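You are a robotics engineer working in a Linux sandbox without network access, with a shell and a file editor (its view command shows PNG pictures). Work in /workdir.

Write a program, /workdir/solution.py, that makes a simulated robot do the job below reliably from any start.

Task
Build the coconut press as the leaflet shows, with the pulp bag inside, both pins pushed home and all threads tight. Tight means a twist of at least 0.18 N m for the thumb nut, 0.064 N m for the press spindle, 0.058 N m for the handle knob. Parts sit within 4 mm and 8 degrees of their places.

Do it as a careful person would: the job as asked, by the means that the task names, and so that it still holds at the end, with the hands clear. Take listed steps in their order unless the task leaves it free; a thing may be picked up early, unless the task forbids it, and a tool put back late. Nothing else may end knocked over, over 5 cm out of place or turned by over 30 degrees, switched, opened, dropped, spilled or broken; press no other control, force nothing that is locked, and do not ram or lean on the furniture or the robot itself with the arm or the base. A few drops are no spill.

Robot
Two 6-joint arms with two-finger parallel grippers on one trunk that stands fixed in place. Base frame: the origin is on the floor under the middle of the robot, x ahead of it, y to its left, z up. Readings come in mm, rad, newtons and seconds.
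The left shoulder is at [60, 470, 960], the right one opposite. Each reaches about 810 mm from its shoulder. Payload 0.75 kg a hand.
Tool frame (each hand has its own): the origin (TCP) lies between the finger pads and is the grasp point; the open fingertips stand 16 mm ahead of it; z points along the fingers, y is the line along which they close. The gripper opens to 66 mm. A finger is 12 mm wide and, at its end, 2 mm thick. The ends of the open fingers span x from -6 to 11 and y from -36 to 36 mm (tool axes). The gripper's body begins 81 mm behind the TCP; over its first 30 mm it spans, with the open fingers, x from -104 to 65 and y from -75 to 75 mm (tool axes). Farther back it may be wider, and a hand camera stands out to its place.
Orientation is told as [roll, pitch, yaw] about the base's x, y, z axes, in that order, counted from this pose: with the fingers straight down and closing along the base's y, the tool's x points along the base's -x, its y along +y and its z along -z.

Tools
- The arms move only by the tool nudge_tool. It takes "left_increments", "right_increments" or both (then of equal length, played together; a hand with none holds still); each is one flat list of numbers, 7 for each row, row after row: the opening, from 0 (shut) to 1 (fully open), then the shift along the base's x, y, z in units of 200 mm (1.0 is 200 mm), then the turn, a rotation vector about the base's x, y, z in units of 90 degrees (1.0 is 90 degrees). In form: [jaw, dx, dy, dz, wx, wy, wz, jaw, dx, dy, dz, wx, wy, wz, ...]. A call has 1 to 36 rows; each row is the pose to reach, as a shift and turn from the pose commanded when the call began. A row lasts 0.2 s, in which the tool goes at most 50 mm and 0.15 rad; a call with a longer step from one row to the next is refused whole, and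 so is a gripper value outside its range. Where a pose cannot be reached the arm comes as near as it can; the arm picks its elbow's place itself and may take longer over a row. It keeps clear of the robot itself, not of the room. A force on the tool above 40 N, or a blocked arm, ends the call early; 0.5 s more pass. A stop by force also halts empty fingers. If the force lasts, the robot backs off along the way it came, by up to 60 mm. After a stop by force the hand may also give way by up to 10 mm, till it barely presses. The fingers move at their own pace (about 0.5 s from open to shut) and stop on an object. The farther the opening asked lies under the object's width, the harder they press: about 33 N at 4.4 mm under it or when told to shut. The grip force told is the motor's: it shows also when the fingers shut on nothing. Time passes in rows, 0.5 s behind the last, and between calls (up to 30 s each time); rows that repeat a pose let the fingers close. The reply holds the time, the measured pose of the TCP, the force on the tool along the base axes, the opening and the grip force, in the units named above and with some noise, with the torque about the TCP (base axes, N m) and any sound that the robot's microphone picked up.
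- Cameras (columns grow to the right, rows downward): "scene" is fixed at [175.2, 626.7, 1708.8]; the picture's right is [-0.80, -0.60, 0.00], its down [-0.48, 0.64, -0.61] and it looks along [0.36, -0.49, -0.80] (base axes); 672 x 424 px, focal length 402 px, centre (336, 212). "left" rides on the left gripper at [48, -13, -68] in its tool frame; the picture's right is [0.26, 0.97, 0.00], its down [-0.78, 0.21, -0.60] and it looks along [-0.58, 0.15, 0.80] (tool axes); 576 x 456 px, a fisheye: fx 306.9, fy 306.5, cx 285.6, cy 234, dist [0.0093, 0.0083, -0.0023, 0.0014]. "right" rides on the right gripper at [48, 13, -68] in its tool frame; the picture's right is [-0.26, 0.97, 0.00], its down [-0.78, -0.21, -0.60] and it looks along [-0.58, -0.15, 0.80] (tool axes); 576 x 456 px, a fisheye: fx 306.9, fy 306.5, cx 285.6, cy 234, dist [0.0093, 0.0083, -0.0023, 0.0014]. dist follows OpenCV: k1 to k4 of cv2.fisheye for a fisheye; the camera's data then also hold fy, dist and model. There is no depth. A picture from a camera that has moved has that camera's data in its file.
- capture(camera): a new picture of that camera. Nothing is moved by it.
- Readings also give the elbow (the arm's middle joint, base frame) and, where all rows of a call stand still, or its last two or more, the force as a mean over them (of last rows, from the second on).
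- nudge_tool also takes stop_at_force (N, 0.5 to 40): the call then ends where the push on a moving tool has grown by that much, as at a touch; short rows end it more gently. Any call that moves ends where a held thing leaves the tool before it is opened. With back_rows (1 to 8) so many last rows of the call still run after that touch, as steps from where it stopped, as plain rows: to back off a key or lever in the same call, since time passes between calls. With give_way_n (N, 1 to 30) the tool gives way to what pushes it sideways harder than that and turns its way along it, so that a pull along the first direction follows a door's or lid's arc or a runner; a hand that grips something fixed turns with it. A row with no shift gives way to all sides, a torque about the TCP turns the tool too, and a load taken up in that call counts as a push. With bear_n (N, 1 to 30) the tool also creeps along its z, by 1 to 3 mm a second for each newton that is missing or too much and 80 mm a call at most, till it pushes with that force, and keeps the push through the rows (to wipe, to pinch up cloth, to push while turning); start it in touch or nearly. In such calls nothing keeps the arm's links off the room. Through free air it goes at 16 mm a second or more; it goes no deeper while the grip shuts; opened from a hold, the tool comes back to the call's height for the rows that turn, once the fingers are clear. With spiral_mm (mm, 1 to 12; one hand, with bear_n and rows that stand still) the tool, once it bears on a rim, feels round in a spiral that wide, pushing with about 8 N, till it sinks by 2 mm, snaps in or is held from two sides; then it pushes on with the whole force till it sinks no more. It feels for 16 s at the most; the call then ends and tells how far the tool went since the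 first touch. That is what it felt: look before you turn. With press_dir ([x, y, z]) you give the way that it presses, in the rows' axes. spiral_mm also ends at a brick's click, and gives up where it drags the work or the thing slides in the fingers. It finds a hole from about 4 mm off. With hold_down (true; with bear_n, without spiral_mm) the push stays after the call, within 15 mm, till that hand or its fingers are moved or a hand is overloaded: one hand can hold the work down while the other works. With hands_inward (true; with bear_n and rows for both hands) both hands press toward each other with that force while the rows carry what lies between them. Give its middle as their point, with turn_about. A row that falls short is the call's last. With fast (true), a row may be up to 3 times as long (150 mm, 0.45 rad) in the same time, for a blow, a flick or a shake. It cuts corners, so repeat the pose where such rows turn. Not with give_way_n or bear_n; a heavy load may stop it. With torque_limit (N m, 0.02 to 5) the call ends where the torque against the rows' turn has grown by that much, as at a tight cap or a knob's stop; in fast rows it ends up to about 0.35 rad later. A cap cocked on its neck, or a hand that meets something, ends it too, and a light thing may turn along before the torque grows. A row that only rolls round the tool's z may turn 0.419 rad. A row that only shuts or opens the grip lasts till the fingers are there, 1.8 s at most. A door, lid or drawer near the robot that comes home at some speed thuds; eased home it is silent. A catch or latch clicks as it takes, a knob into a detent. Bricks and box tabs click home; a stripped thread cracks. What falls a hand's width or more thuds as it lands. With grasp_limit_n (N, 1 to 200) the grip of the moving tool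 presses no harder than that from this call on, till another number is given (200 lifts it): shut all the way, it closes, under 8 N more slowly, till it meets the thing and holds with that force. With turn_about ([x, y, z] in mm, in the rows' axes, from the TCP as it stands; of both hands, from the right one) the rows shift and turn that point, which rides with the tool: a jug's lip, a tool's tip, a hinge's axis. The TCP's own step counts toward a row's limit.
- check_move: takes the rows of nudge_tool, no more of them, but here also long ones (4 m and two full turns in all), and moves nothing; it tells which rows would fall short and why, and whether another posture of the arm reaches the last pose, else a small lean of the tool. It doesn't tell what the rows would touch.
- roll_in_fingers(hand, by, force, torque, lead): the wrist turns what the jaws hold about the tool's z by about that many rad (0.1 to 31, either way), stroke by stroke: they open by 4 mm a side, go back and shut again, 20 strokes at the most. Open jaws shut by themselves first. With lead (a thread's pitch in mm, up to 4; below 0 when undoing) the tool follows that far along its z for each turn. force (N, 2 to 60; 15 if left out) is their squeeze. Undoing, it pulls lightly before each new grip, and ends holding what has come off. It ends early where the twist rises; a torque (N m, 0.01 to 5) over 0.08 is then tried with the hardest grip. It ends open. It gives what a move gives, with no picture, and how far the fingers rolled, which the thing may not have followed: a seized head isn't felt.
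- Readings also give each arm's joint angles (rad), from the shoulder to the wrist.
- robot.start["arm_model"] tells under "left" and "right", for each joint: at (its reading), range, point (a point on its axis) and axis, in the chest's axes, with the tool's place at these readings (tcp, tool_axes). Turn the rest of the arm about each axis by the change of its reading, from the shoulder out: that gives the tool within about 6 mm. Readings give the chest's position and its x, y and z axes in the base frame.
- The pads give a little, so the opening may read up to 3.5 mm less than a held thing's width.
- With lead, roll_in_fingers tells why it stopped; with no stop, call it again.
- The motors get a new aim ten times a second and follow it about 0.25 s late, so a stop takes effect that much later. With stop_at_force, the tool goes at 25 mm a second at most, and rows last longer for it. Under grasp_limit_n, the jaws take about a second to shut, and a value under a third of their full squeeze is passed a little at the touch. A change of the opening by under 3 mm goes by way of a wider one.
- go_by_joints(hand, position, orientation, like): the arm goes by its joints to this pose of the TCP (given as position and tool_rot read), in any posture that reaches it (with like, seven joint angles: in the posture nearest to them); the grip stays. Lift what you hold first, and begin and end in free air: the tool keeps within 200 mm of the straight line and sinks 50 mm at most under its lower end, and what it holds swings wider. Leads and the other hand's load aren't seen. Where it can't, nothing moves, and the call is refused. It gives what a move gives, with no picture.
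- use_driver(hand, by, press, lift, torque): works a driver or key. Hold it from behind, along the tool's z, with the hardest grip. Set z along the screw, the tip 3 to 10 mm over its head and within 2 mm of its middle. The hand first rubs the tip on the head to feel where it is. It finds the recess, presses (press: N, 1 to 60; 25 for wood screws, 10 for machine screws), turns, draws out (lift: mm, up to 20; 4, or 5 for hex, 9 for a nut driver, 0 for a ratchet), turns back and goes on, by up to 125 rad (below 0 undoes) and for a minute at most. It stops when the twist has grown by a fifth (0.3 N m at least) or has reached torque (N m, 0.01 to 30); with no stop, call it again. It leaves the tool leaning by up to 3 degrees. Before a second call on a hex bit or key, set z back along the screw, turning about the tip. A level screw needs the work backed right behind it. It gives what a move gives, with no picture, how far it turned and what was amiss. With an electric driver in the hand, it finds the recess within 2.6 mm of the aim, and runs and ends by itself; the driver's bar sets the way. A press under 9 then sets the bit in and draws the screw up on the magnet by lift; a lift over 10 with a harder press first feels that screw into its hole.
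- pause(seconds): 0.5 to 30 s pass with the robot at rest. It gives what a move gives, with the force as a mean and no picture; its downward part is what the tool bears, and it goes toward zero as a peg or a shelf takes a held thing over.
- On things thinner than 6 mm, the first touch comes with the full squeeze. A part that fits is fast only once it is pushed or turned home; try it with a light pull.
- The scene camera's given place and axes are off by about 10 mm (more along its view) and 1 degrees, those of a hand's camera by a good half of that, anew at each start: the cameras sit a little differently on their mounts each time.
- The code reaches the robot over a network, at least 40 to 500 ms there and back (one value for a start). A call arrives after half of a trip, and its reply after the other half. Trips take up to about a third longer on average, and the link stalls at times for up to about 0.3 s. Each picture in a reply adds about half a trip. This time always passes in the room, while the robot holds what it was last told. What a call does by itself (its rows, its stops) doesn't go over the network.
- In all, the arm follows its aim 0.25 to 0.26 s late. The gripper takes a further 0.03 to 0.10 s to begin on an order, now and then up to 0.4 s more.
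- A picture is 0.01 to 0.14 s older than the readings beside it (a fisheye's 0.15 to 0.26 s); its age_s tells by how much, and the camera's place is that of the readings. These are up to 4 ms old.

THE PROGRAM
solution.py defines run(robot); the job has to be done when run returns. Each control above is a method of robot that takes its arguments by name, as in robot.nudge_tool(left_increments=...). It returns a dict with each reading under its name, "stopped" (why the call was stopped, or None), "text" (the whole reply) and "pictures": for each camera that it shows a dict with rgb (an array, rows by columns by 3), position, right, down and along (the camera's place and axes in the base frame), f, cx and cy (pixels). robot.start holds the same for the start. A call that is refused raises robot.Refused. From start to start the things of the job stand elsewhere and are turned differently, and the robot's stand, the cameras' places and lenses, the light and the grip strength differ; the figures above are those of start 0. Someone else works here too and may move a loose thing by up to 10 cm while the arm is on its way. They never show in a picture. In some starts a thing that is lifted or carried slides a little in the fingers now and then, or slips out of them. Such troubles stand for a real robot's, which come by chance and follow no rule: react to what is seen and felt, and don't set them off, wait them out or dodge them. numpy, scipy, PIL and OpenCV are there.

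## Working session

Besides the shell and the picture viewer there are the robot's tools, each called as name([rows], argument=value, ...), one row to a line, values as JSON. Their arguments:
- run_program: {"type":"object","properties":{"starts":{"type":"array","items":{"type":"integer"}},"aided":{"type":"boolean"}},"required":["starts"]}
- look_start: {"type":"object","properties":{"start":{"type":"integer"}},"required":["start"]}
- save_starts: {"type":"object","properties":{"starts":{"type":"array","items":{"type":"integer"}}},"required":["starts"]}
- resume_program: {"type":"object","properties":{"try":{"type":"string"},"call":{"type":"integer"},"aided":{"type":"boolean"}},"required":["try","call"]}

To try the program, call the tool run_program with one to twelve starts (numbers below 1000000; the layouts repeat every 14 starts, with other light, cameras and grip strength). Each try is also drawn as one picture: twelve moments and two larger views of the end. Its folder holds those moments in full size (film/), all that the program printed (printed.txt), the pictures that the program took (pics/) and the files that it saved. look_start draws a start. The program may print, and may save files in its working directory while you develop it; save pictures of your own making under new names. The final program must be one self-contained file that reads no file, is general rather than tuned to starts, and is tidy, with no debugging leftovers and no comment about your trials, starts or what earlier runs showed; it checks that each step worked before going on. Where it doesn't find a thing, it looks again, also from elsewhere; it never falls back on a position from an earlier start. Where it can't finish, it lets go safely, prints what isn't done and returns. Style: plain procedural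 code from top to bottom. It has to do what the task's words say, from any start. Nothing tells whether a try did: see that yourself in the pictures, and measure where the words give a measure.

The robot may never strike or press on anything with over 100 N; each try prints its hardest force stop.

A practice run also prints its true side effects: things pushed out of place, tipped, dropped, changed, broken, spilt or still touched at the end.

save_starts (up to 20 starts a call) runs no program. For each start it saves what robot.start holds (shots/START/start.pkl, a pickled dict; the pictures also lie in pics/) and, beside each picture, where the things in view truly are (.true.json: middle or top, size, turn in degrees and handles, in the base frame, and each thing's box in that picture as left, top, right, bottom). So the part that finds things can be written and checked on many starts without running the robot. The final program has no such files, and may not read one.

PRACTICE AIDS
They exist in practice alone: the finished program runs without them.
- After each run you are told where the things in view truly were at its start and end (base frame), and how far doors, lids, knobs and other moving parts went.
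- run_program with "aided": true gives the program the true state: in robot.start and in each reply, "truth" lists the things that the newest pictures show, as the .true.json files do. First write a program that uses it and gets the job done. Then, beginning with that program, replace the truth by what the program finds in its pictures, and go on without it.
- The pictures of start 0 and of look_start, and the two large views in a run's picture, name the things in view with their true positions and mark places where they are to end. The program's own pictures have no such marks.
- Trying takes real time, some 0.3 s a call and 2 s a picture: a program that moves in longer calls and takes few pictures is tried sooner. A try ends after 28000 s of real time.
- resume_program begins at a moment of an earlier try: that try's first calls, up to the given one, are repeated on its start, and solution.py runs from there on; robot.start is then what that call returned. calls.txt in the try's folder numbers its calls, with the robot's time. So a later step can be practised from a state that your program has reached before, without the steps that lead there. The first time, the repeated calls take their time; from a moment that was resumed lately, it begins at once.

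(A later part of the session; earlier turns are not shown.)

View /workdir/pics/a.png

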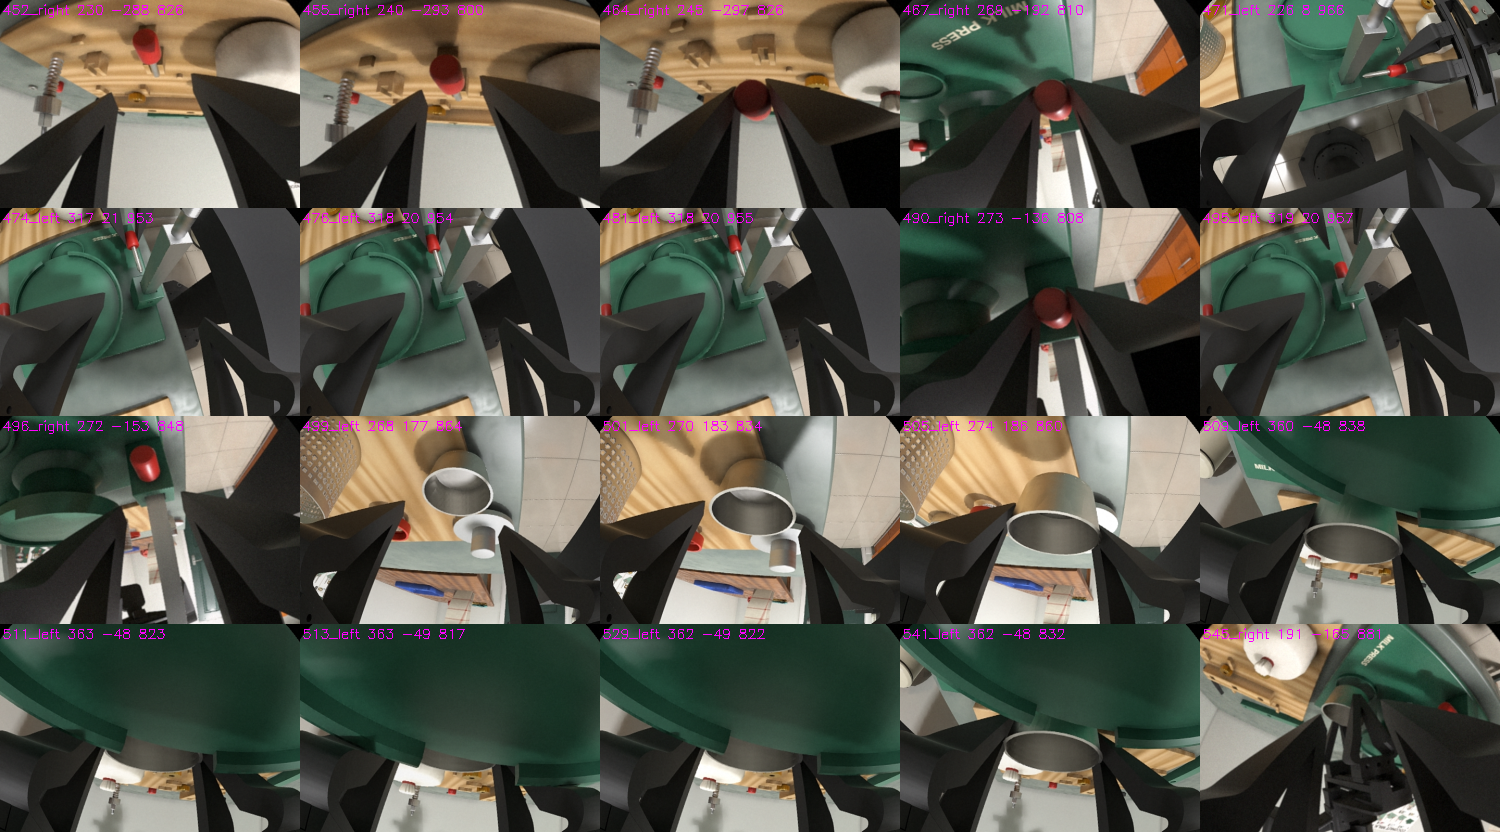

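View /workdir/pics/b.png

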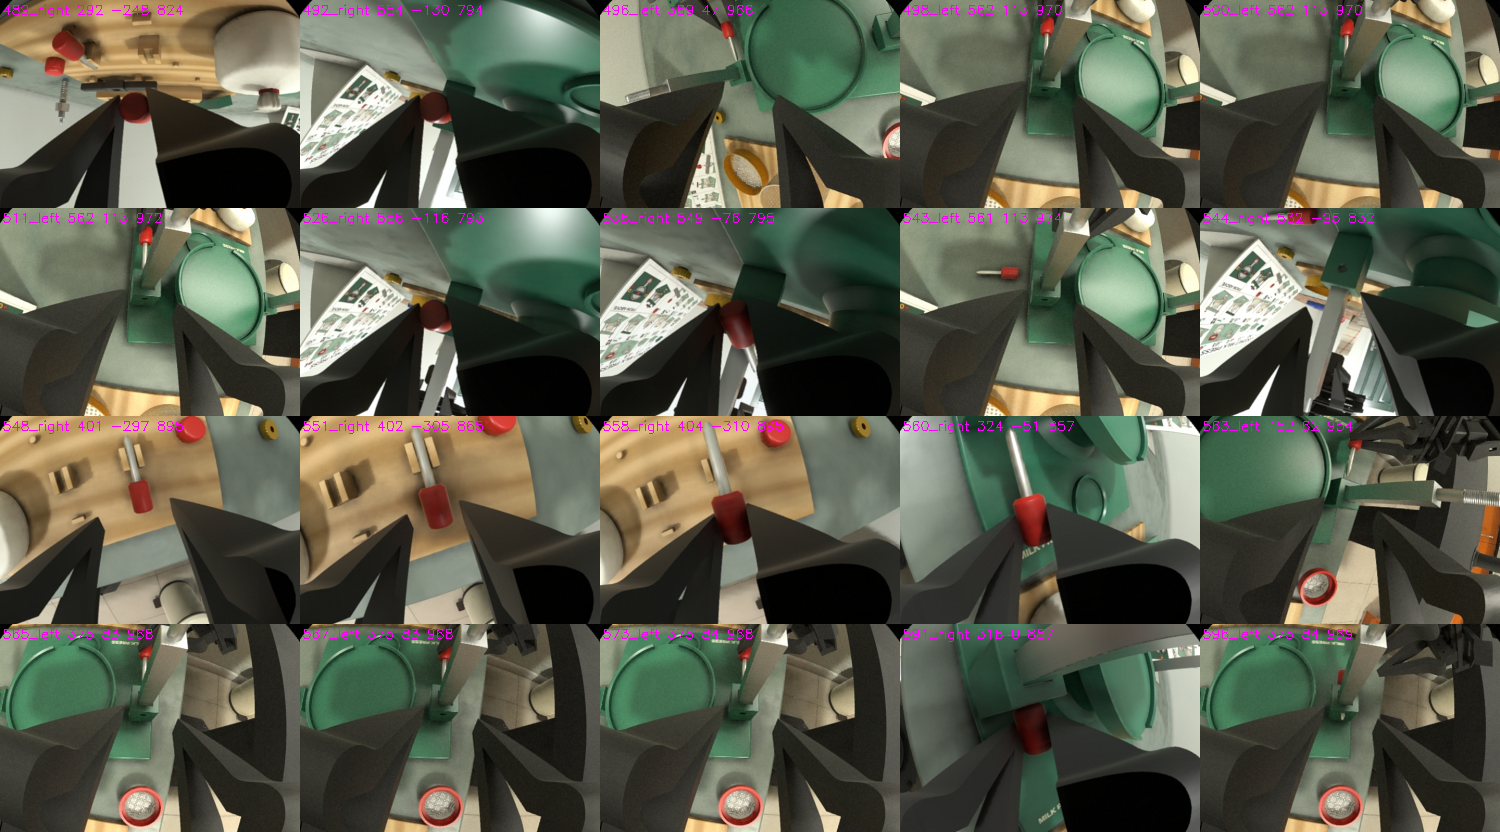

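```bash
cd /workdir; wc -l src/*.py; cat src/i_build.py
```

```text
   269 src/a_core.py
   130 src/b_shapes.py
   348 src/c_see.py
   184 src/d_find.py
   250 src/e_move.py
   238 src/f_survey.py
   327 src/g_hold.py
   188 src/h_fit.py
   483 src/i_build.py
  2417 total

# ---------------------------------------------------------------- the steps of the leaflet

def seats(name):
    """The poses at which a part is in its place."""
    kind, base = name.split()[0], levelled(pose('base'), pose('base')[2, 3])
    column = 'column ' + name[-1]
    socket = base @ shift((*SOCKETS[int((name[-1] == '1') == RIG['swapped'])], 0))
    if kind == 'bar':
        tops = [at(pose(n), (0, 0, 175)) for n in ('column 1', 'column 2')]
        return [shift((*np.mean(tops, axis=0)[:2], base[2, 3] + 159.3)) @ turn(2, np.arctan2(*np.subtract(*tops)[1::-1]))]
    if kind == 'handle':
        return [shift(at(pose('spindle'), (0, 0, 73.5)) - 12 * UP) @ turn(2, yaw_of(pose('spindle')) + a) for a in (0, np.pi / 2)]
    return [{'column': lambda: socket @ shift(20.3 * UP),
             'pin': lambda: socket @ shift((0, 20.5, 45.8)) @ turn(0, np.pi / 2),
             'cup': lambda: base @ shift((*CUP_RING, 11)),
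             'sieve': lambda: base @ shift((*CUP_RING, 30.5)),
             'pan': lambda: base @ shift((*MIDDLE, 63)),
             'dish': lambda: base @ shift((*MIDDLE, 67.5)),
             'barrel': lambda: base @ shift((*MIDDLE, 71.5)),
             'bag': lambda: base @ shift((*MIDDLE, 72.5)),
             'disc': lambda: base @ shift((*MIDDLE, 112)),
             'washer': lambda: shift(at(pose(column), 175 * UP) - 18 * UP),
             'nut': lambda: shift(at(pose(column), 175 * UP) - 12 * UP),
             'spindle': lambda: shift(at(pose('bar'), 18 * UP) - FITS[kind][0] * UP),
             'knob': lambda: shift((at(pose('spindle'), 73.5 * UP) + at(pose('handle'), 12 * UP)) / 2)}[kind]()]


def entries(name):
    """The seats, moved sideways to the middle of the part that this one goes into."""
    outer = FITS[name.split()[0]][2][-1]
    if outer not in HAS_PLAY:
        return seats(name)
    mouth = at(pose(outer), shape_of(outer)['level'] * UP)
    return [shift((mouth - T[:3, 3]) * (0.7, 0.7, 0)) @ T for T in seats(name)]


ORDER = ['column 1', 'column 2', 'pin 1', 'pin 2', 'cup', 'sieve', 'pan', 'dish', 'barrel', 'bag', 'disc', 'bar',
         'washer 1', 'washer 2', 'nut 1', 'nut 2', 'spindle', 'handle', 'knob']


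def set_down(h, place):
    name = held(h)
    goal = hover(h, lambda: [place], 0, [])
    slide_in(h, goal, 2, 3)
    let_go(h, ARM[h]['width'] + 1)


def carry(name, h, grasp, width, place):
    pick(h, name, grasp, width)
    if place[2, 2] > 0.5:
        set_down(h, place)
    else:
        lay_down(h, [place])


def move_aside(name, keep_out=()):
    """Put a part down at another free place; a knob that stands on its head is laid on its side there."""
    PART[name]['moves'] += 1
    places = free_spots(name, keep_out, rests_of(name)[1] if is_upside_down(name) else np.eye(4))
    options = [(*best_grasp(name, pose(name), [place], 20 * UP), place) for place in places]
    cost, *plan = min(options, key=lambda option: option[0], default=[np.inf])
    if not np.isfinite(cost):
        raise Failed('the %s cannot be moved aside' % name)
    note('clear', name)  #DEV
    carry(name, *plan)


def plan_drag():
    """Poses through which the base best goes toward the robot, between the boards, and the parts that lie in that lane."""
    def remoteness(U):
        points = np.array([(*MIDDLE, 220)] + [(x, y, z) for x, _ in SOCKETS for y, z in ((-25, 46), (33, 190))])
        left, right = [norm(apply(U, points) - SHOULDER[h], axis=1) for h in HANDS]
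        return np.exp((np.r_[right[0], np.minimum(left, right)[1:]] - (540, 690, 640, 690, 640)) / 50).sum()

    T = pose('base')
    outlines = {name: apply(pose(name), shape_of(name)['edges'][:, :3]) for name in PART if not PART[name]['lost']}
    near = [name for name in ORDER if name in outlines and norm((pose(name) - T)[:2, 3]) < 400]
    options = [(remoteness(T) - 0.3, [T, T], [])]
    for change in (0, -9, 9, -18, 18):
        turned = shift(T[:3, 3]) @ turn(2, RIG['first_yaw'] + change * DEG)
        x, y = apply(turned, oblong(112, 99, 0, n=(30, 30))[:, :3]).T[:2]
        sides = outlines['rack'][:, 1].max() + 15 - y.min(), outlines['board'][:, 1].min() - 15 - y.max()
        for margin in np.arange(-6, max(x.min() - RIG['front'], 20), 8):
            for aside in np.linspace(*sides, 6):
                goal = shift((RIG['front'] + margin - x.min(), aside, 0)) @ turned
                lane = [twisted(T, share * twist_between(T, goal)) for share in (0.3, 0.65, 1, 1.1)]
                blocking = [name for name in near if distance(apply(inv(lane), outlines[name]), [box(112, 99, 0, 99)]).min() < 6]
                bother = sum(4 ** PART[name]['moves'] for name in blocking) + abs(change) / 40 + max(18 - margin, 0) / 16
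                options.append((remoteness(goal) + bother, lane, blocking))
    return min(options, key=lambda option: option[0])[1:]


def drag_socket(socket, way, steer):
    """Take one socket of the base in the fingers and pull it; the soft arm must be urged well beyond the goal.
    Where the other socket trails behind, the wrist steers the base by that angle."""
    poses, widths, own = grasps('base')
    own[np.abs(at(poses[0], PAD)[:, 0] - socket[0]) > 50] = np.inf
    costs = np.array([own + grasp_costs(h, 'base', pose('base'), way * (1 + 30 / norm(way)))[0] for h in HANDS])
    if not np.isfinite(costs.min()):
        return False
    h, grasp, width = HANDS[costs.min(1).argmin()], poses[0, costs.min(0).argmin()], widths[0]
    park(OTHER[h])
    reach_for(h, 'base', grasp, width, 2)
    set_jaw(h, 0)
    goal, steered = tool(h)[:3, 3] + way, turn(2, np.clip(1.3 * steer, -0.17, 0.17)) @ shift(-tool(h)[:3, 3]) @ tool(h)
    trails = np.sign(socket[0]) * pose('base')[:3, 0] @ way > 0.8 * norm(way)
    for urge in (12, 18, 23, 28, 33):
        left = goal - tool(h)[:3, 3]
        note('  drag', left)  #DEV
        if left @ way > 5 * norm(way) and ARM[h]['width'] > width - 6:
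            glide(h, shift(left * (1 + urge / norm(left))) @ (shift(goal - left) @ steered if trails else tool(h)), 6, True)
    moved = (way + tool(h)[:3, 3] - goal) * (1, 1, 0)
    let_go(h, width + 8)
    PART['base']['T'] = shift(0.8 * moved) @ pose('base')
    PART['base']['doubt'] = True
    locate('base', [pose('base')])
    return True


def draw_base_near():
    """Walk the base toward the robot by its sockets, after moving aside what lies in its way."""
    lane, blocking = plan_drag()
    note('DRAG', pose('base')[:2, 3], lane[-2][:2, 3], RIG['first_yaw'] / DEG, yaw_of(lane[-2]) / DEG)  #DEV
    for name in blocking:
        move_aside(name, [('base', T) for T in lane])
    sockets = np.c_[SOCKETS, (0, 0)]
    for pull in range(6):
        ways = apply(lane[-2], sockets) - apply(pose('base'), sockets)
        nearest = [min(at(pose('base'), (110 * np.sign(x), y, 0))[0] for y in (-97, 97)) for x, _ in SOCKETS]
        ways[:, 0] = np.maximum(ways[:, 0], RIG['front'] - 12 - (min(nearest) if np.ptp(nearest) > 110 else np.array(nearest)))
        left = norm(ways, axis=1)
        order = [k for k in np.argsort(0.2 * apply(lane[-2], sockets)[:, 0] * (pull == 0) - left) if left[k] > 14 + 2 * pull]
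        steer = twist_between(pose('base'), lane[-2])[5]
        if not any(drag_socket(SOCKETS[k], ways[k] * min(1, (55 + np.ptp(left)) / left[k]), steer) for k in order):
            return


def plan_draws(h, name):
    """Search for the fewest pulls at the ends of a long part that bring it within easy reach; it trails and slides round
    what it meets. Yields the first pulls of such ways, best first: the end, its shift and the part's pose afterward."""
    poses, _, own = grasps(name)
    wrists, corner = at(poses[:, own < 2.3], -WRIST_TO_TCP * UP).reshape(-1, 3), shape_of(name)['edges'][:, :3].max(0)
    outline, T, flat = oblong(*corner[:2] - 2, 0, n=(36, 3))[:, :3], pose(name), np.array([1, 1j, 0])
    level = TABLE + 10 * (T[2, 3] > TABLE + 4.5)
    taken = gaps_to_room(np.insert(MAP, 2, level + 3, axis=2).reshape(-1, 1, 3), 0, (name,)).min(0) < 0

    def placed(points, middle, axis):
        return middle[..., None] + axis[..., None] * (points @ flat)

    def overlap(middle, axis, points=outline):
        cell = (placed(points, middle, axis) - complex(*MAP[0, 0])) / CELL + 0.5 + 0.5j
        return taken[np.ravel_multi_index(np.int32([cell.real, cell.imag]), MAP.shape[:2], mode='clip')].sum(-1)

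    def stretch(middle, axis):
        far = np.hypot(np.abs(placed(wrists, middle - SHOULDER[h] @ flat, axis)), level + wrists[:, 2] - SHOULDER[h][2])
        return np.maximum(far.min(1), REACH - 50) + 30 * (overlap(middle, axis, outline * (0.3, 2.2, 0)) > 0)

    ends, ways = np.repeat([-0.85, 0.85], 24) * corner[0], np.outer([35, 80] * 2, np.exp(1j * DEG * ROUND[::2])).ravel()
    middle, axis, first, results = T[None, :3, 3] @ flat, np.exp([1j * yaw_of(T)]), np.array([-1]), {}
    allowed = 1.5 * overlap(middle, axis)[0]
    for _ in range(6 * (stretch(middle, axis)[0] > REACH - 25)):
        points = middle[:, None] + axis[:, None] * ends
        farthest = np.abs([points - SHOULDER[h] @ flat + share * ways for share in (0, 1)]).max(0)
        state, pull = np.nonzero((farthest < 765) & (np.cos(np.angle(ways / ends / axis[:, None])) > -0.5))
        axis, point, first = axis[state], points[state, pull], np.where(first[state] < 0, pull, first[state])
        for _ in range(6):
            point = point + ways[pull] / 7
            axes = np.exp(1j * (np.angle(axis + ways[pull] / 9 / ends[pull])[:, None] + (0, -0.04, 0.04)))
            free = overlap(point[:, None] - ends[pull, None] * axes, axes) <= allowed
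            axis, point, pull, first = [each[free.any(1)] for each in (np.choose(free.argmax(1), axes.T), point, pull, first)]
        middle = point - ends[pull] * axis
        results = results or dict(zip(first, shift(np.c_[middle.real, middle.imag, 0 * first + T[2, 3]]) @ turn(2, np.angle(axis))))
        far = stretch(middle, axis)
        order = np.argsort(far)
        for k in dict.fromkeys(first[order][far[order] < REACH - 22]):
            yield np.array([ends[k], 0, corner[2]]), (ways[k] * flat.conj()).real, results[k]
        cells = np.c_[middle.real / 30, middle.imag / 30, np.angle(axis) / 0.25][order].round()
        unlike = order[np.sort(np.unique(cells, axis=0, return_index=True)[1])[:400]]
        middle, axis, first = middle[unlike], axis[unlike], first[unlike]


def draw_by_end(h, name, local, way, result):
    """Pull one end of a long part over the table, with the shut fingertips on it. Tells whether the arm could."""
    heading, tilt = np.array(np.meshgrid(ROUND, ANY_TILT)).reshape(2, -1) * DEG
    tools = tool_pose((0, 0, 0), heading, tilt) @ shift(-np.c_[3 + 4 * np.sign(tilt), 0 * tilt, 16 + 0 * tilt])
    steps = at(pose(name), local) + [-5 * UP, 25 * UP, way - 5 * UP, way + 25 * UP]
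    cost = sum(effort(h, shift(step) @ tools, 0, (name,)) for step in steps) + tilt ** 2
    if cost.min() > 9:
        return False
    note('DRAW', name, cost.min(), local, way)  #DEV
    park(OTHER[h])
    set_jaw(h, 30)
    travel(h, shift(steps[1]) @ tools[cost.argmin()])
    if spot(sight(h), name, 2, 5):
        T = shift(at(pose(name), local)) @ tools[cost.argmin()]
        set_jaw(h, 0)
        glide(h, shift(2 * UP) @ T, 5)
        steps = [share * way - 13 * UP for share in np.linspace(0, 1, 16)] + [way, way + 15 * UP, way + 30 * UP]
        send(h, inverse(h, shift(steps[:1] + steps) @ T)[0])
        set_jaw(h, 40)
        jog_boards(pose(name)[:3, 3], 9)
    locate(name, [result, pose(name)])
    return True


def pair_up(kind):
    """Of two like parts, let the one farther left go to the socket farther left."""
    one, two = kind + ' 1', kind + ' 2'
    if (pose(one) - pose(two))[1, 3] * (seats('column 1')[0] - seats('column 2')[0])[1, 3] < 0:
        PART[one], PART[two] = PART[two], PART[one]


def plan_fetch(name):
    """The cheapest way to get the part into a hand that can put it in its place: cost, function and arguments."""
    kind, goals = name.split()[0], seats(name)
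    lift = goals[0][:3, 2] * (FITS[kind][0] + 20)
    watch = 'base' if 'base' in FITS[kind][2] else None
    cost, h, grasp, width = best_grasp(name, pose(name), goals, lift, watch)
    plans = [(cost, pick, (h, name, grasp, width))]
    if cost > 7 and kind not in ('bag', *SMALL):
        cost, *plan = plan_hand_over(name, goals, lift, watch)
        plans.append((cost + 1, hand_over, (name, *plan)))
    if cost > 7 and kind not in ('column', 'pin', 'spindle'):
        for place in free_spots(name):
            first, second = best_grasp(name, pose(name), [place], 20 * UP), best_grasp(name, place, goals, lift, watch)
            plans.append((max(first[0], second[0]) + 2 + 0.1 * second[0], carry, (name, *first[1:], place)))
    return min(plans, key=lambda plan: plan[0])


def clear_the_way(name):
    """Move aside the loose part that keeps the hands most from this one, or from its place."""
    places = [pose(name), seats(name)[0]]
    loose = [other for other in ORDER if other != name and not PART[other]['built'] and not PART[other]['lost']]
    loose = sorted(loose, key=lambda other: min(norm((pose(other) - T)[:2, 3]) for T in places) - 2 * shape_of(other)['radius'])[:4]
    for other in loose:
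        PART[other]['lost'] = True
        cost = plan_fetch(name)[0]
        if cost < 12:
            break
    for each in loose:
        PART[each]['lost'] = False
    if loose and cost < 12:
        move_aside(other, [('unknown', shift((*T[:2, 3], TABLE))) for T in places + [pose(other)]])


def fetch(name):
    """Get the part into a hand that can put it in its place."""
    if is_upside_down(name):
        move_aside(name)
        locate(name, [pose(name)])
    h = nearer_hand(name)
    if HOLDS[name.split()[0]][0] is ROUND:
        alike = pose(name) @ turn(2, np.arange(0, 15, 5) * DEG)
        PART[name]['T'] = min(alike, key=lambda T: max(np.min(grasp_costs(h, name, T, 45 * UP) + grasps(name)[2]), 3))
    for draws in range(7 * (name in ('bar', 'handle'))):
        is_easy = np.min(grasp_costs(h, name, pose(name), 45 * UP) + grasps(name)[2]) < 5 + draws
        if is_easy or not any(draw_by_end(h, name, *pull) for pull in plan_draws(h, name)):
            break
    for _ in range(3):
        cost, action, arguments = plan_fetch(name)
        if cost > 15:
            clear_the_way(name)
            cost, action, arguments = plan_fetch(name)
        note('PLAN', name, cost, action.__name__)  #DEV
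        if np.isfinite(cost):
            action(*arguments)
        if PART[name]['holder']:
            return PART[name]['holder']
    raise Failed('no hand can take the %s to its place' % name)


def misfit(name):
    """How far a part is from its place: sideways, along its axis, and by angle."""
    off = inv(seats(name)[0]) @ pose(name)
    middle = at(off, (0, 0, shape_of(name)['edges'][:, 2].max() / 2))
    return norm(middle[:2]), off[2, 3], np.hypot(np.arccos(min(off[2, 2], 1)), (name == 'pan') * yaw_of(off))


def is_seated(name):
    """Whether the part is in its place, or on its thread. Parts that have play there are held to a closer measure."""
    kind, (aside, along, angle) = name.split()[0], misfit(name)
    most_aside, most_angle = (3, 7 * DEG) if kind in HAS_PLAY else (4, 9 * DEG) if kind == 'pin' else (7, 16 * DEG)
    return (not PART[name]['holder'] and aside < most_aside and angle < most_angle
            and -6 < along < (FITS[kind][0] - 1.5 if kind in THREADS else 3.5))


def eyes_on(name):
    return [h for h in HANDS if norm((tool(h) - pose(name))[:3, 3]) < 260]


def settle(h, goal):
    """Centre a part that has play in its place; it first nudges the one round it to the middle, if that stands aside."""
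    name = held(h)
    guides = FITS[name][2]
    for eye in eyes_on(name):
        look(sight(eye), name, guides, 0.7, 2)
    way = (seats(name)[0] - pose(name))[:3, 3] * (1, 1, 0)
    nudge = (seats(name)[0] - entries(name)[0])[:3, 3]
    ways = [way + 3.7 * nudge / norm(nudge), way] if name in ('barrel', 'disc') and norm(nudge) > 1.4 else [way]
    note('  settle', way, nudge / 0.7)  #DEV
    if len(ways) > 1 or norm(way) > 0.9:
        here = shift((pose(name) - goal)[:3, 3] + 1.2 * UP) @ goal @ inv(PART[name]['T'])
        for way in ways:
            trim(h, shift(way) @ here, PART[name]['T'][:3, 3], 0.6, UP)


def inspect(name):
    """Look at a part that a hand has just let go of, from elsewhere if need be."""
    seen = False
    for eye in eyes_on(name):
        seen |= spot(sight(eye), name, 0.3 if seen else 1.5, 4)
    if not seen and not spot(glance(pose(name)[:3, 3], 1)[0], name, 2, 4):
        PART[name]['doubt'] = True
        raise Failed('the %s is not seen where it was put' % name)


def install(name):
    """Bring a part to its place; the other hand's camera helps with parts that hide their place, and after a failure."""
    kind = name.split()[0]
    depth, _, guides = FITS[kind]
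    if name == 'handle' and not PART[name]['holder']:
        find_square()
    h = PART[name]['holder'] or fetch(name)
    PART[name]['tries'] += 1
    goal = hover(h, lambda: entries(name), depth, [guide.replace('#', name[-1]) for guide in guides],
                 kind in ('column', 'pin', 'bag', 'disc', 'bar', 'washer', 'knob') or PART[name]['tries'] > 1, kind in THREADS)
    try:
        if kind in THREADS:
            start_thread(h, goal)
        elif kind in HAS_PLAY:
            slide_in(h, goal, 1.5, 3.5)
            settle(h, goal)
        else:
            slide_in(h, goal, 6 if kind == 'pin' else 3, 3.5)
            seen = is_held(sight(h), name)
            note('  inside', seen, offset(h, goal))  #DEV
            if norm(offset(h, goal)[:2]) > (5.5 if kind == 'pin' else 9) or (kind == 'column' and not seen):
                raise Failed('the %s went beside its place' % name)
    except Failed:
        if held(h):
            glide(h, shift((depth + 15 - offset(h, goal)[2]) * goal[:3, 2]) @ tool(h), 5, True)
            if kind in SWIVELLING and PART[name]['tries'] % 2 == 0:
                lay_down(h)
        raise
    let_go(h, ARM[h]['width'] + 1)
    inspect(name)
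    note('PLACED', name, *misfit(name)[:2], misfit(name)[2] / DEG)  #DEV
    if not is_seated(name):
        PART[name]['doubt'] = True
        raise Failed('the %s does not sit in its place' % name)


def screw(name):
    """Turn the part home, stroke by stroke, till it feels tight in two grips running."""
    pitch, part, snug, done = THREADS[name.split()[0]][0], PART[name], False, False
    h, grasp, width, start, end = best_stroke(name, (pose(name)[2, 3], seats(name)[0][2, 3]))
    note('STROKE', h, np.arccos(-grasp[2, 2]) / DEG, (start - end) / DEG)  #DEV
    middle, drift = at(grasp, PAD), np.zeros(3)
    park(OTHER[h])
    stand_upright(name, middle, start)
    reach_for(h, name, grasp, width)
    for _ in range(60):
        stand_upright(name, middle, start)
        drift = np.clip(drift + 0.4 * (at(pose(name), middle) - at(tool(h), PAD)), (-2, -2, -3), 2)
        trim(h, pose(name) @ grasp, PAD, 2.1 if part['slack'] > 2 else 1.4, 0.8 * UP)
        angle, tight = stroke(h, name, grasp, start, end, max(part['slack'], (misfit(name)[1] - 3) * 2 * np.pi / pitch))
        note('  stroke', pose(name)[:3, 3] - (0, 0, TABLE), misfit(name)[1], (start - angle) / DEG, part['slack'])  #DEV
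        part.update(T=shift(pitch * (angle - start) / (2 * np.pi) * UP) @ pose(name), slack=part['slack'] + angle - start)
        snug, done = tight, snug and tight and start - angle < 0.9
        if done:
            break
        set_jaw(h, gape(width))
        swing(h, pose(name)[:3, 3], grasp, angle, start, drift)
        spot(sight(h), name, 1, 3)
    let_go(h, width)
    inspect(name)
    note('TIGHT', name, done, *misfit(name), part['slack'] / 2 / np.pi)  #DEV
    if not done or misfit(name)[1] > 3.5:
        raise Failed('the %s did not come tight in its place' % name)


def stand_upright(name, pivot, yaw):
    """A round part on its thread stands upright, and may be taken as turned to any angle."""
    PART[name]['T'] = shift(at(pose(name), pivot)) @ turn(2, yaw) @ shift(-pivot)


def find_square():
    """Turn the spindle's pose to the faces of its square, as close pictures show them."""
    yaws, matches, pics = np.arange(0, 90, 5) * DEG, 0, []
    for _ in range(3):
        pics.append(look_at(at(pose('spindle'), 68 * UP), 55, unlike=pics))
        if spot(steadied(pics[-1]), 'spindle', 0.5, 2):
            cov = np.diag([0.3, 0.3, 0.3, 0.002, 0.002, 0.01]) ** 2
            matches += np.array([fit(pics[-1:], 'square', pose('spindle') @ turn(2, yaw), cov)[2] for yaw in yaws]) ** 3
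    mean = np.sum(matches * np.exp(4j * yaws))
    if not mean:
        raise Failed('the square of the spindle was not seen')
    PART['spindle']['T'] = pose('spindle') @ turn(2, np.angle(mean) / 4)
    note('SQUARE', yaw_of(pose('spindle')) / DEG, np.int32(100 * matches))  #DEV


def recover():
    """After a failure, the base may have been pushed; empty hands open and rise."""
    if 'base' in PART:
        slacken('base', 1)
    for h in HANDS:
        ARM[h]['exact'] = False
        if not held(h) and tool(h)[2, 3] < 1020:
            set_jaw(h, max(ARM[h]['width'] + 8, 30))
            glide(h, backed(tool(h), 25), 5, True)


def build_in(name):
    """One step of the leaflet."""
    if not is_seated(name):
        install(name)
    PART[name]['built'] = True
    if name.startswith('column'):
        tie(name, seats(name)[0], (0.4, 0.4, 0.6, 0.005, 0.005, 0.02))
    if name.split()[0] in THREADS:
        RIG.get('check', lambda *a: 0)('screw ' + name)  #DEV
        screw(name)


def likely_poses(name):
    """Where to begin looking for a part: where it was, or below if it fell, or in its place if it was near that."""
    T = pose(name)
    poses = [levelled(T, ground(T[None, :2, 3])[0]) if PART[name]['lost'] else T]
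    return seats(name) + poses if PART[name]['tries'] and misfit(name)[0] < 15 else poses


def persist(step, *arguments):
    """Do a step; after a failure, look again for what is in doubt and try anew."""
    for attempt in range(8):
        try:
            if attempt:
                recover()
            for name, part in list(PART.items()):
                if part['doubt'] or (part['lost'] and name in arguments):
                    if name.startswith('washer') and not part['doubt'] and not RIG.get('uncovered'):
                        move_aside('handle', [('handle', pose('handle'))])
                        RIG['uncovered'] = True
                    if not locate(name, likely_poses(name) if part['doubt'] else ()) and name in arguments:
                        raise Failed('the %s was not found' % name)
            return step(*arguments)
        except (Failed, RIG['robot'].Refused, ValueError, IndexError, cv2.error) as trouble:
            note('FAILED', trouble, '' if isinstance(trouble, Failed) else __import__('traceback').format_exc().replace('\n', '|')[-700:])  #DEV
            reason = str(trouble)
    raise Failed(reason)


def stand_clear():
    for h in HANDS:
        if held(h):
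            lay_down(h)
    for h in sorted(HANDS, key=lambda h: -tool(h)[2, 3]):
        park(h)


def run(robot):
    start_up(robot)
    to_do = list(ORDER)
    try:
        persist(take_stock)
        RIG['check']('drag')  #DEV
        persist(draw_base_near)
        RIG['drawn'] = 1  #DEV
        for name in ORDER:
            RIG['check'](name)  #DEV
            if name.endswith('1'):
                pair_up(name[:-2])
            persist(build_in, name)
            PART[name]['tight'] = True  #DEV
            to_do.remove(name)
    except Failed as trouble:
        print('Stopped: %s. Not done: %s.' % (trouble, ', '.join(to_do)))
        recover()
    try:
        persist(stand_clear)
    except Failed as trouble:
        print('The hands are not clear: %s.' % trouble)
```

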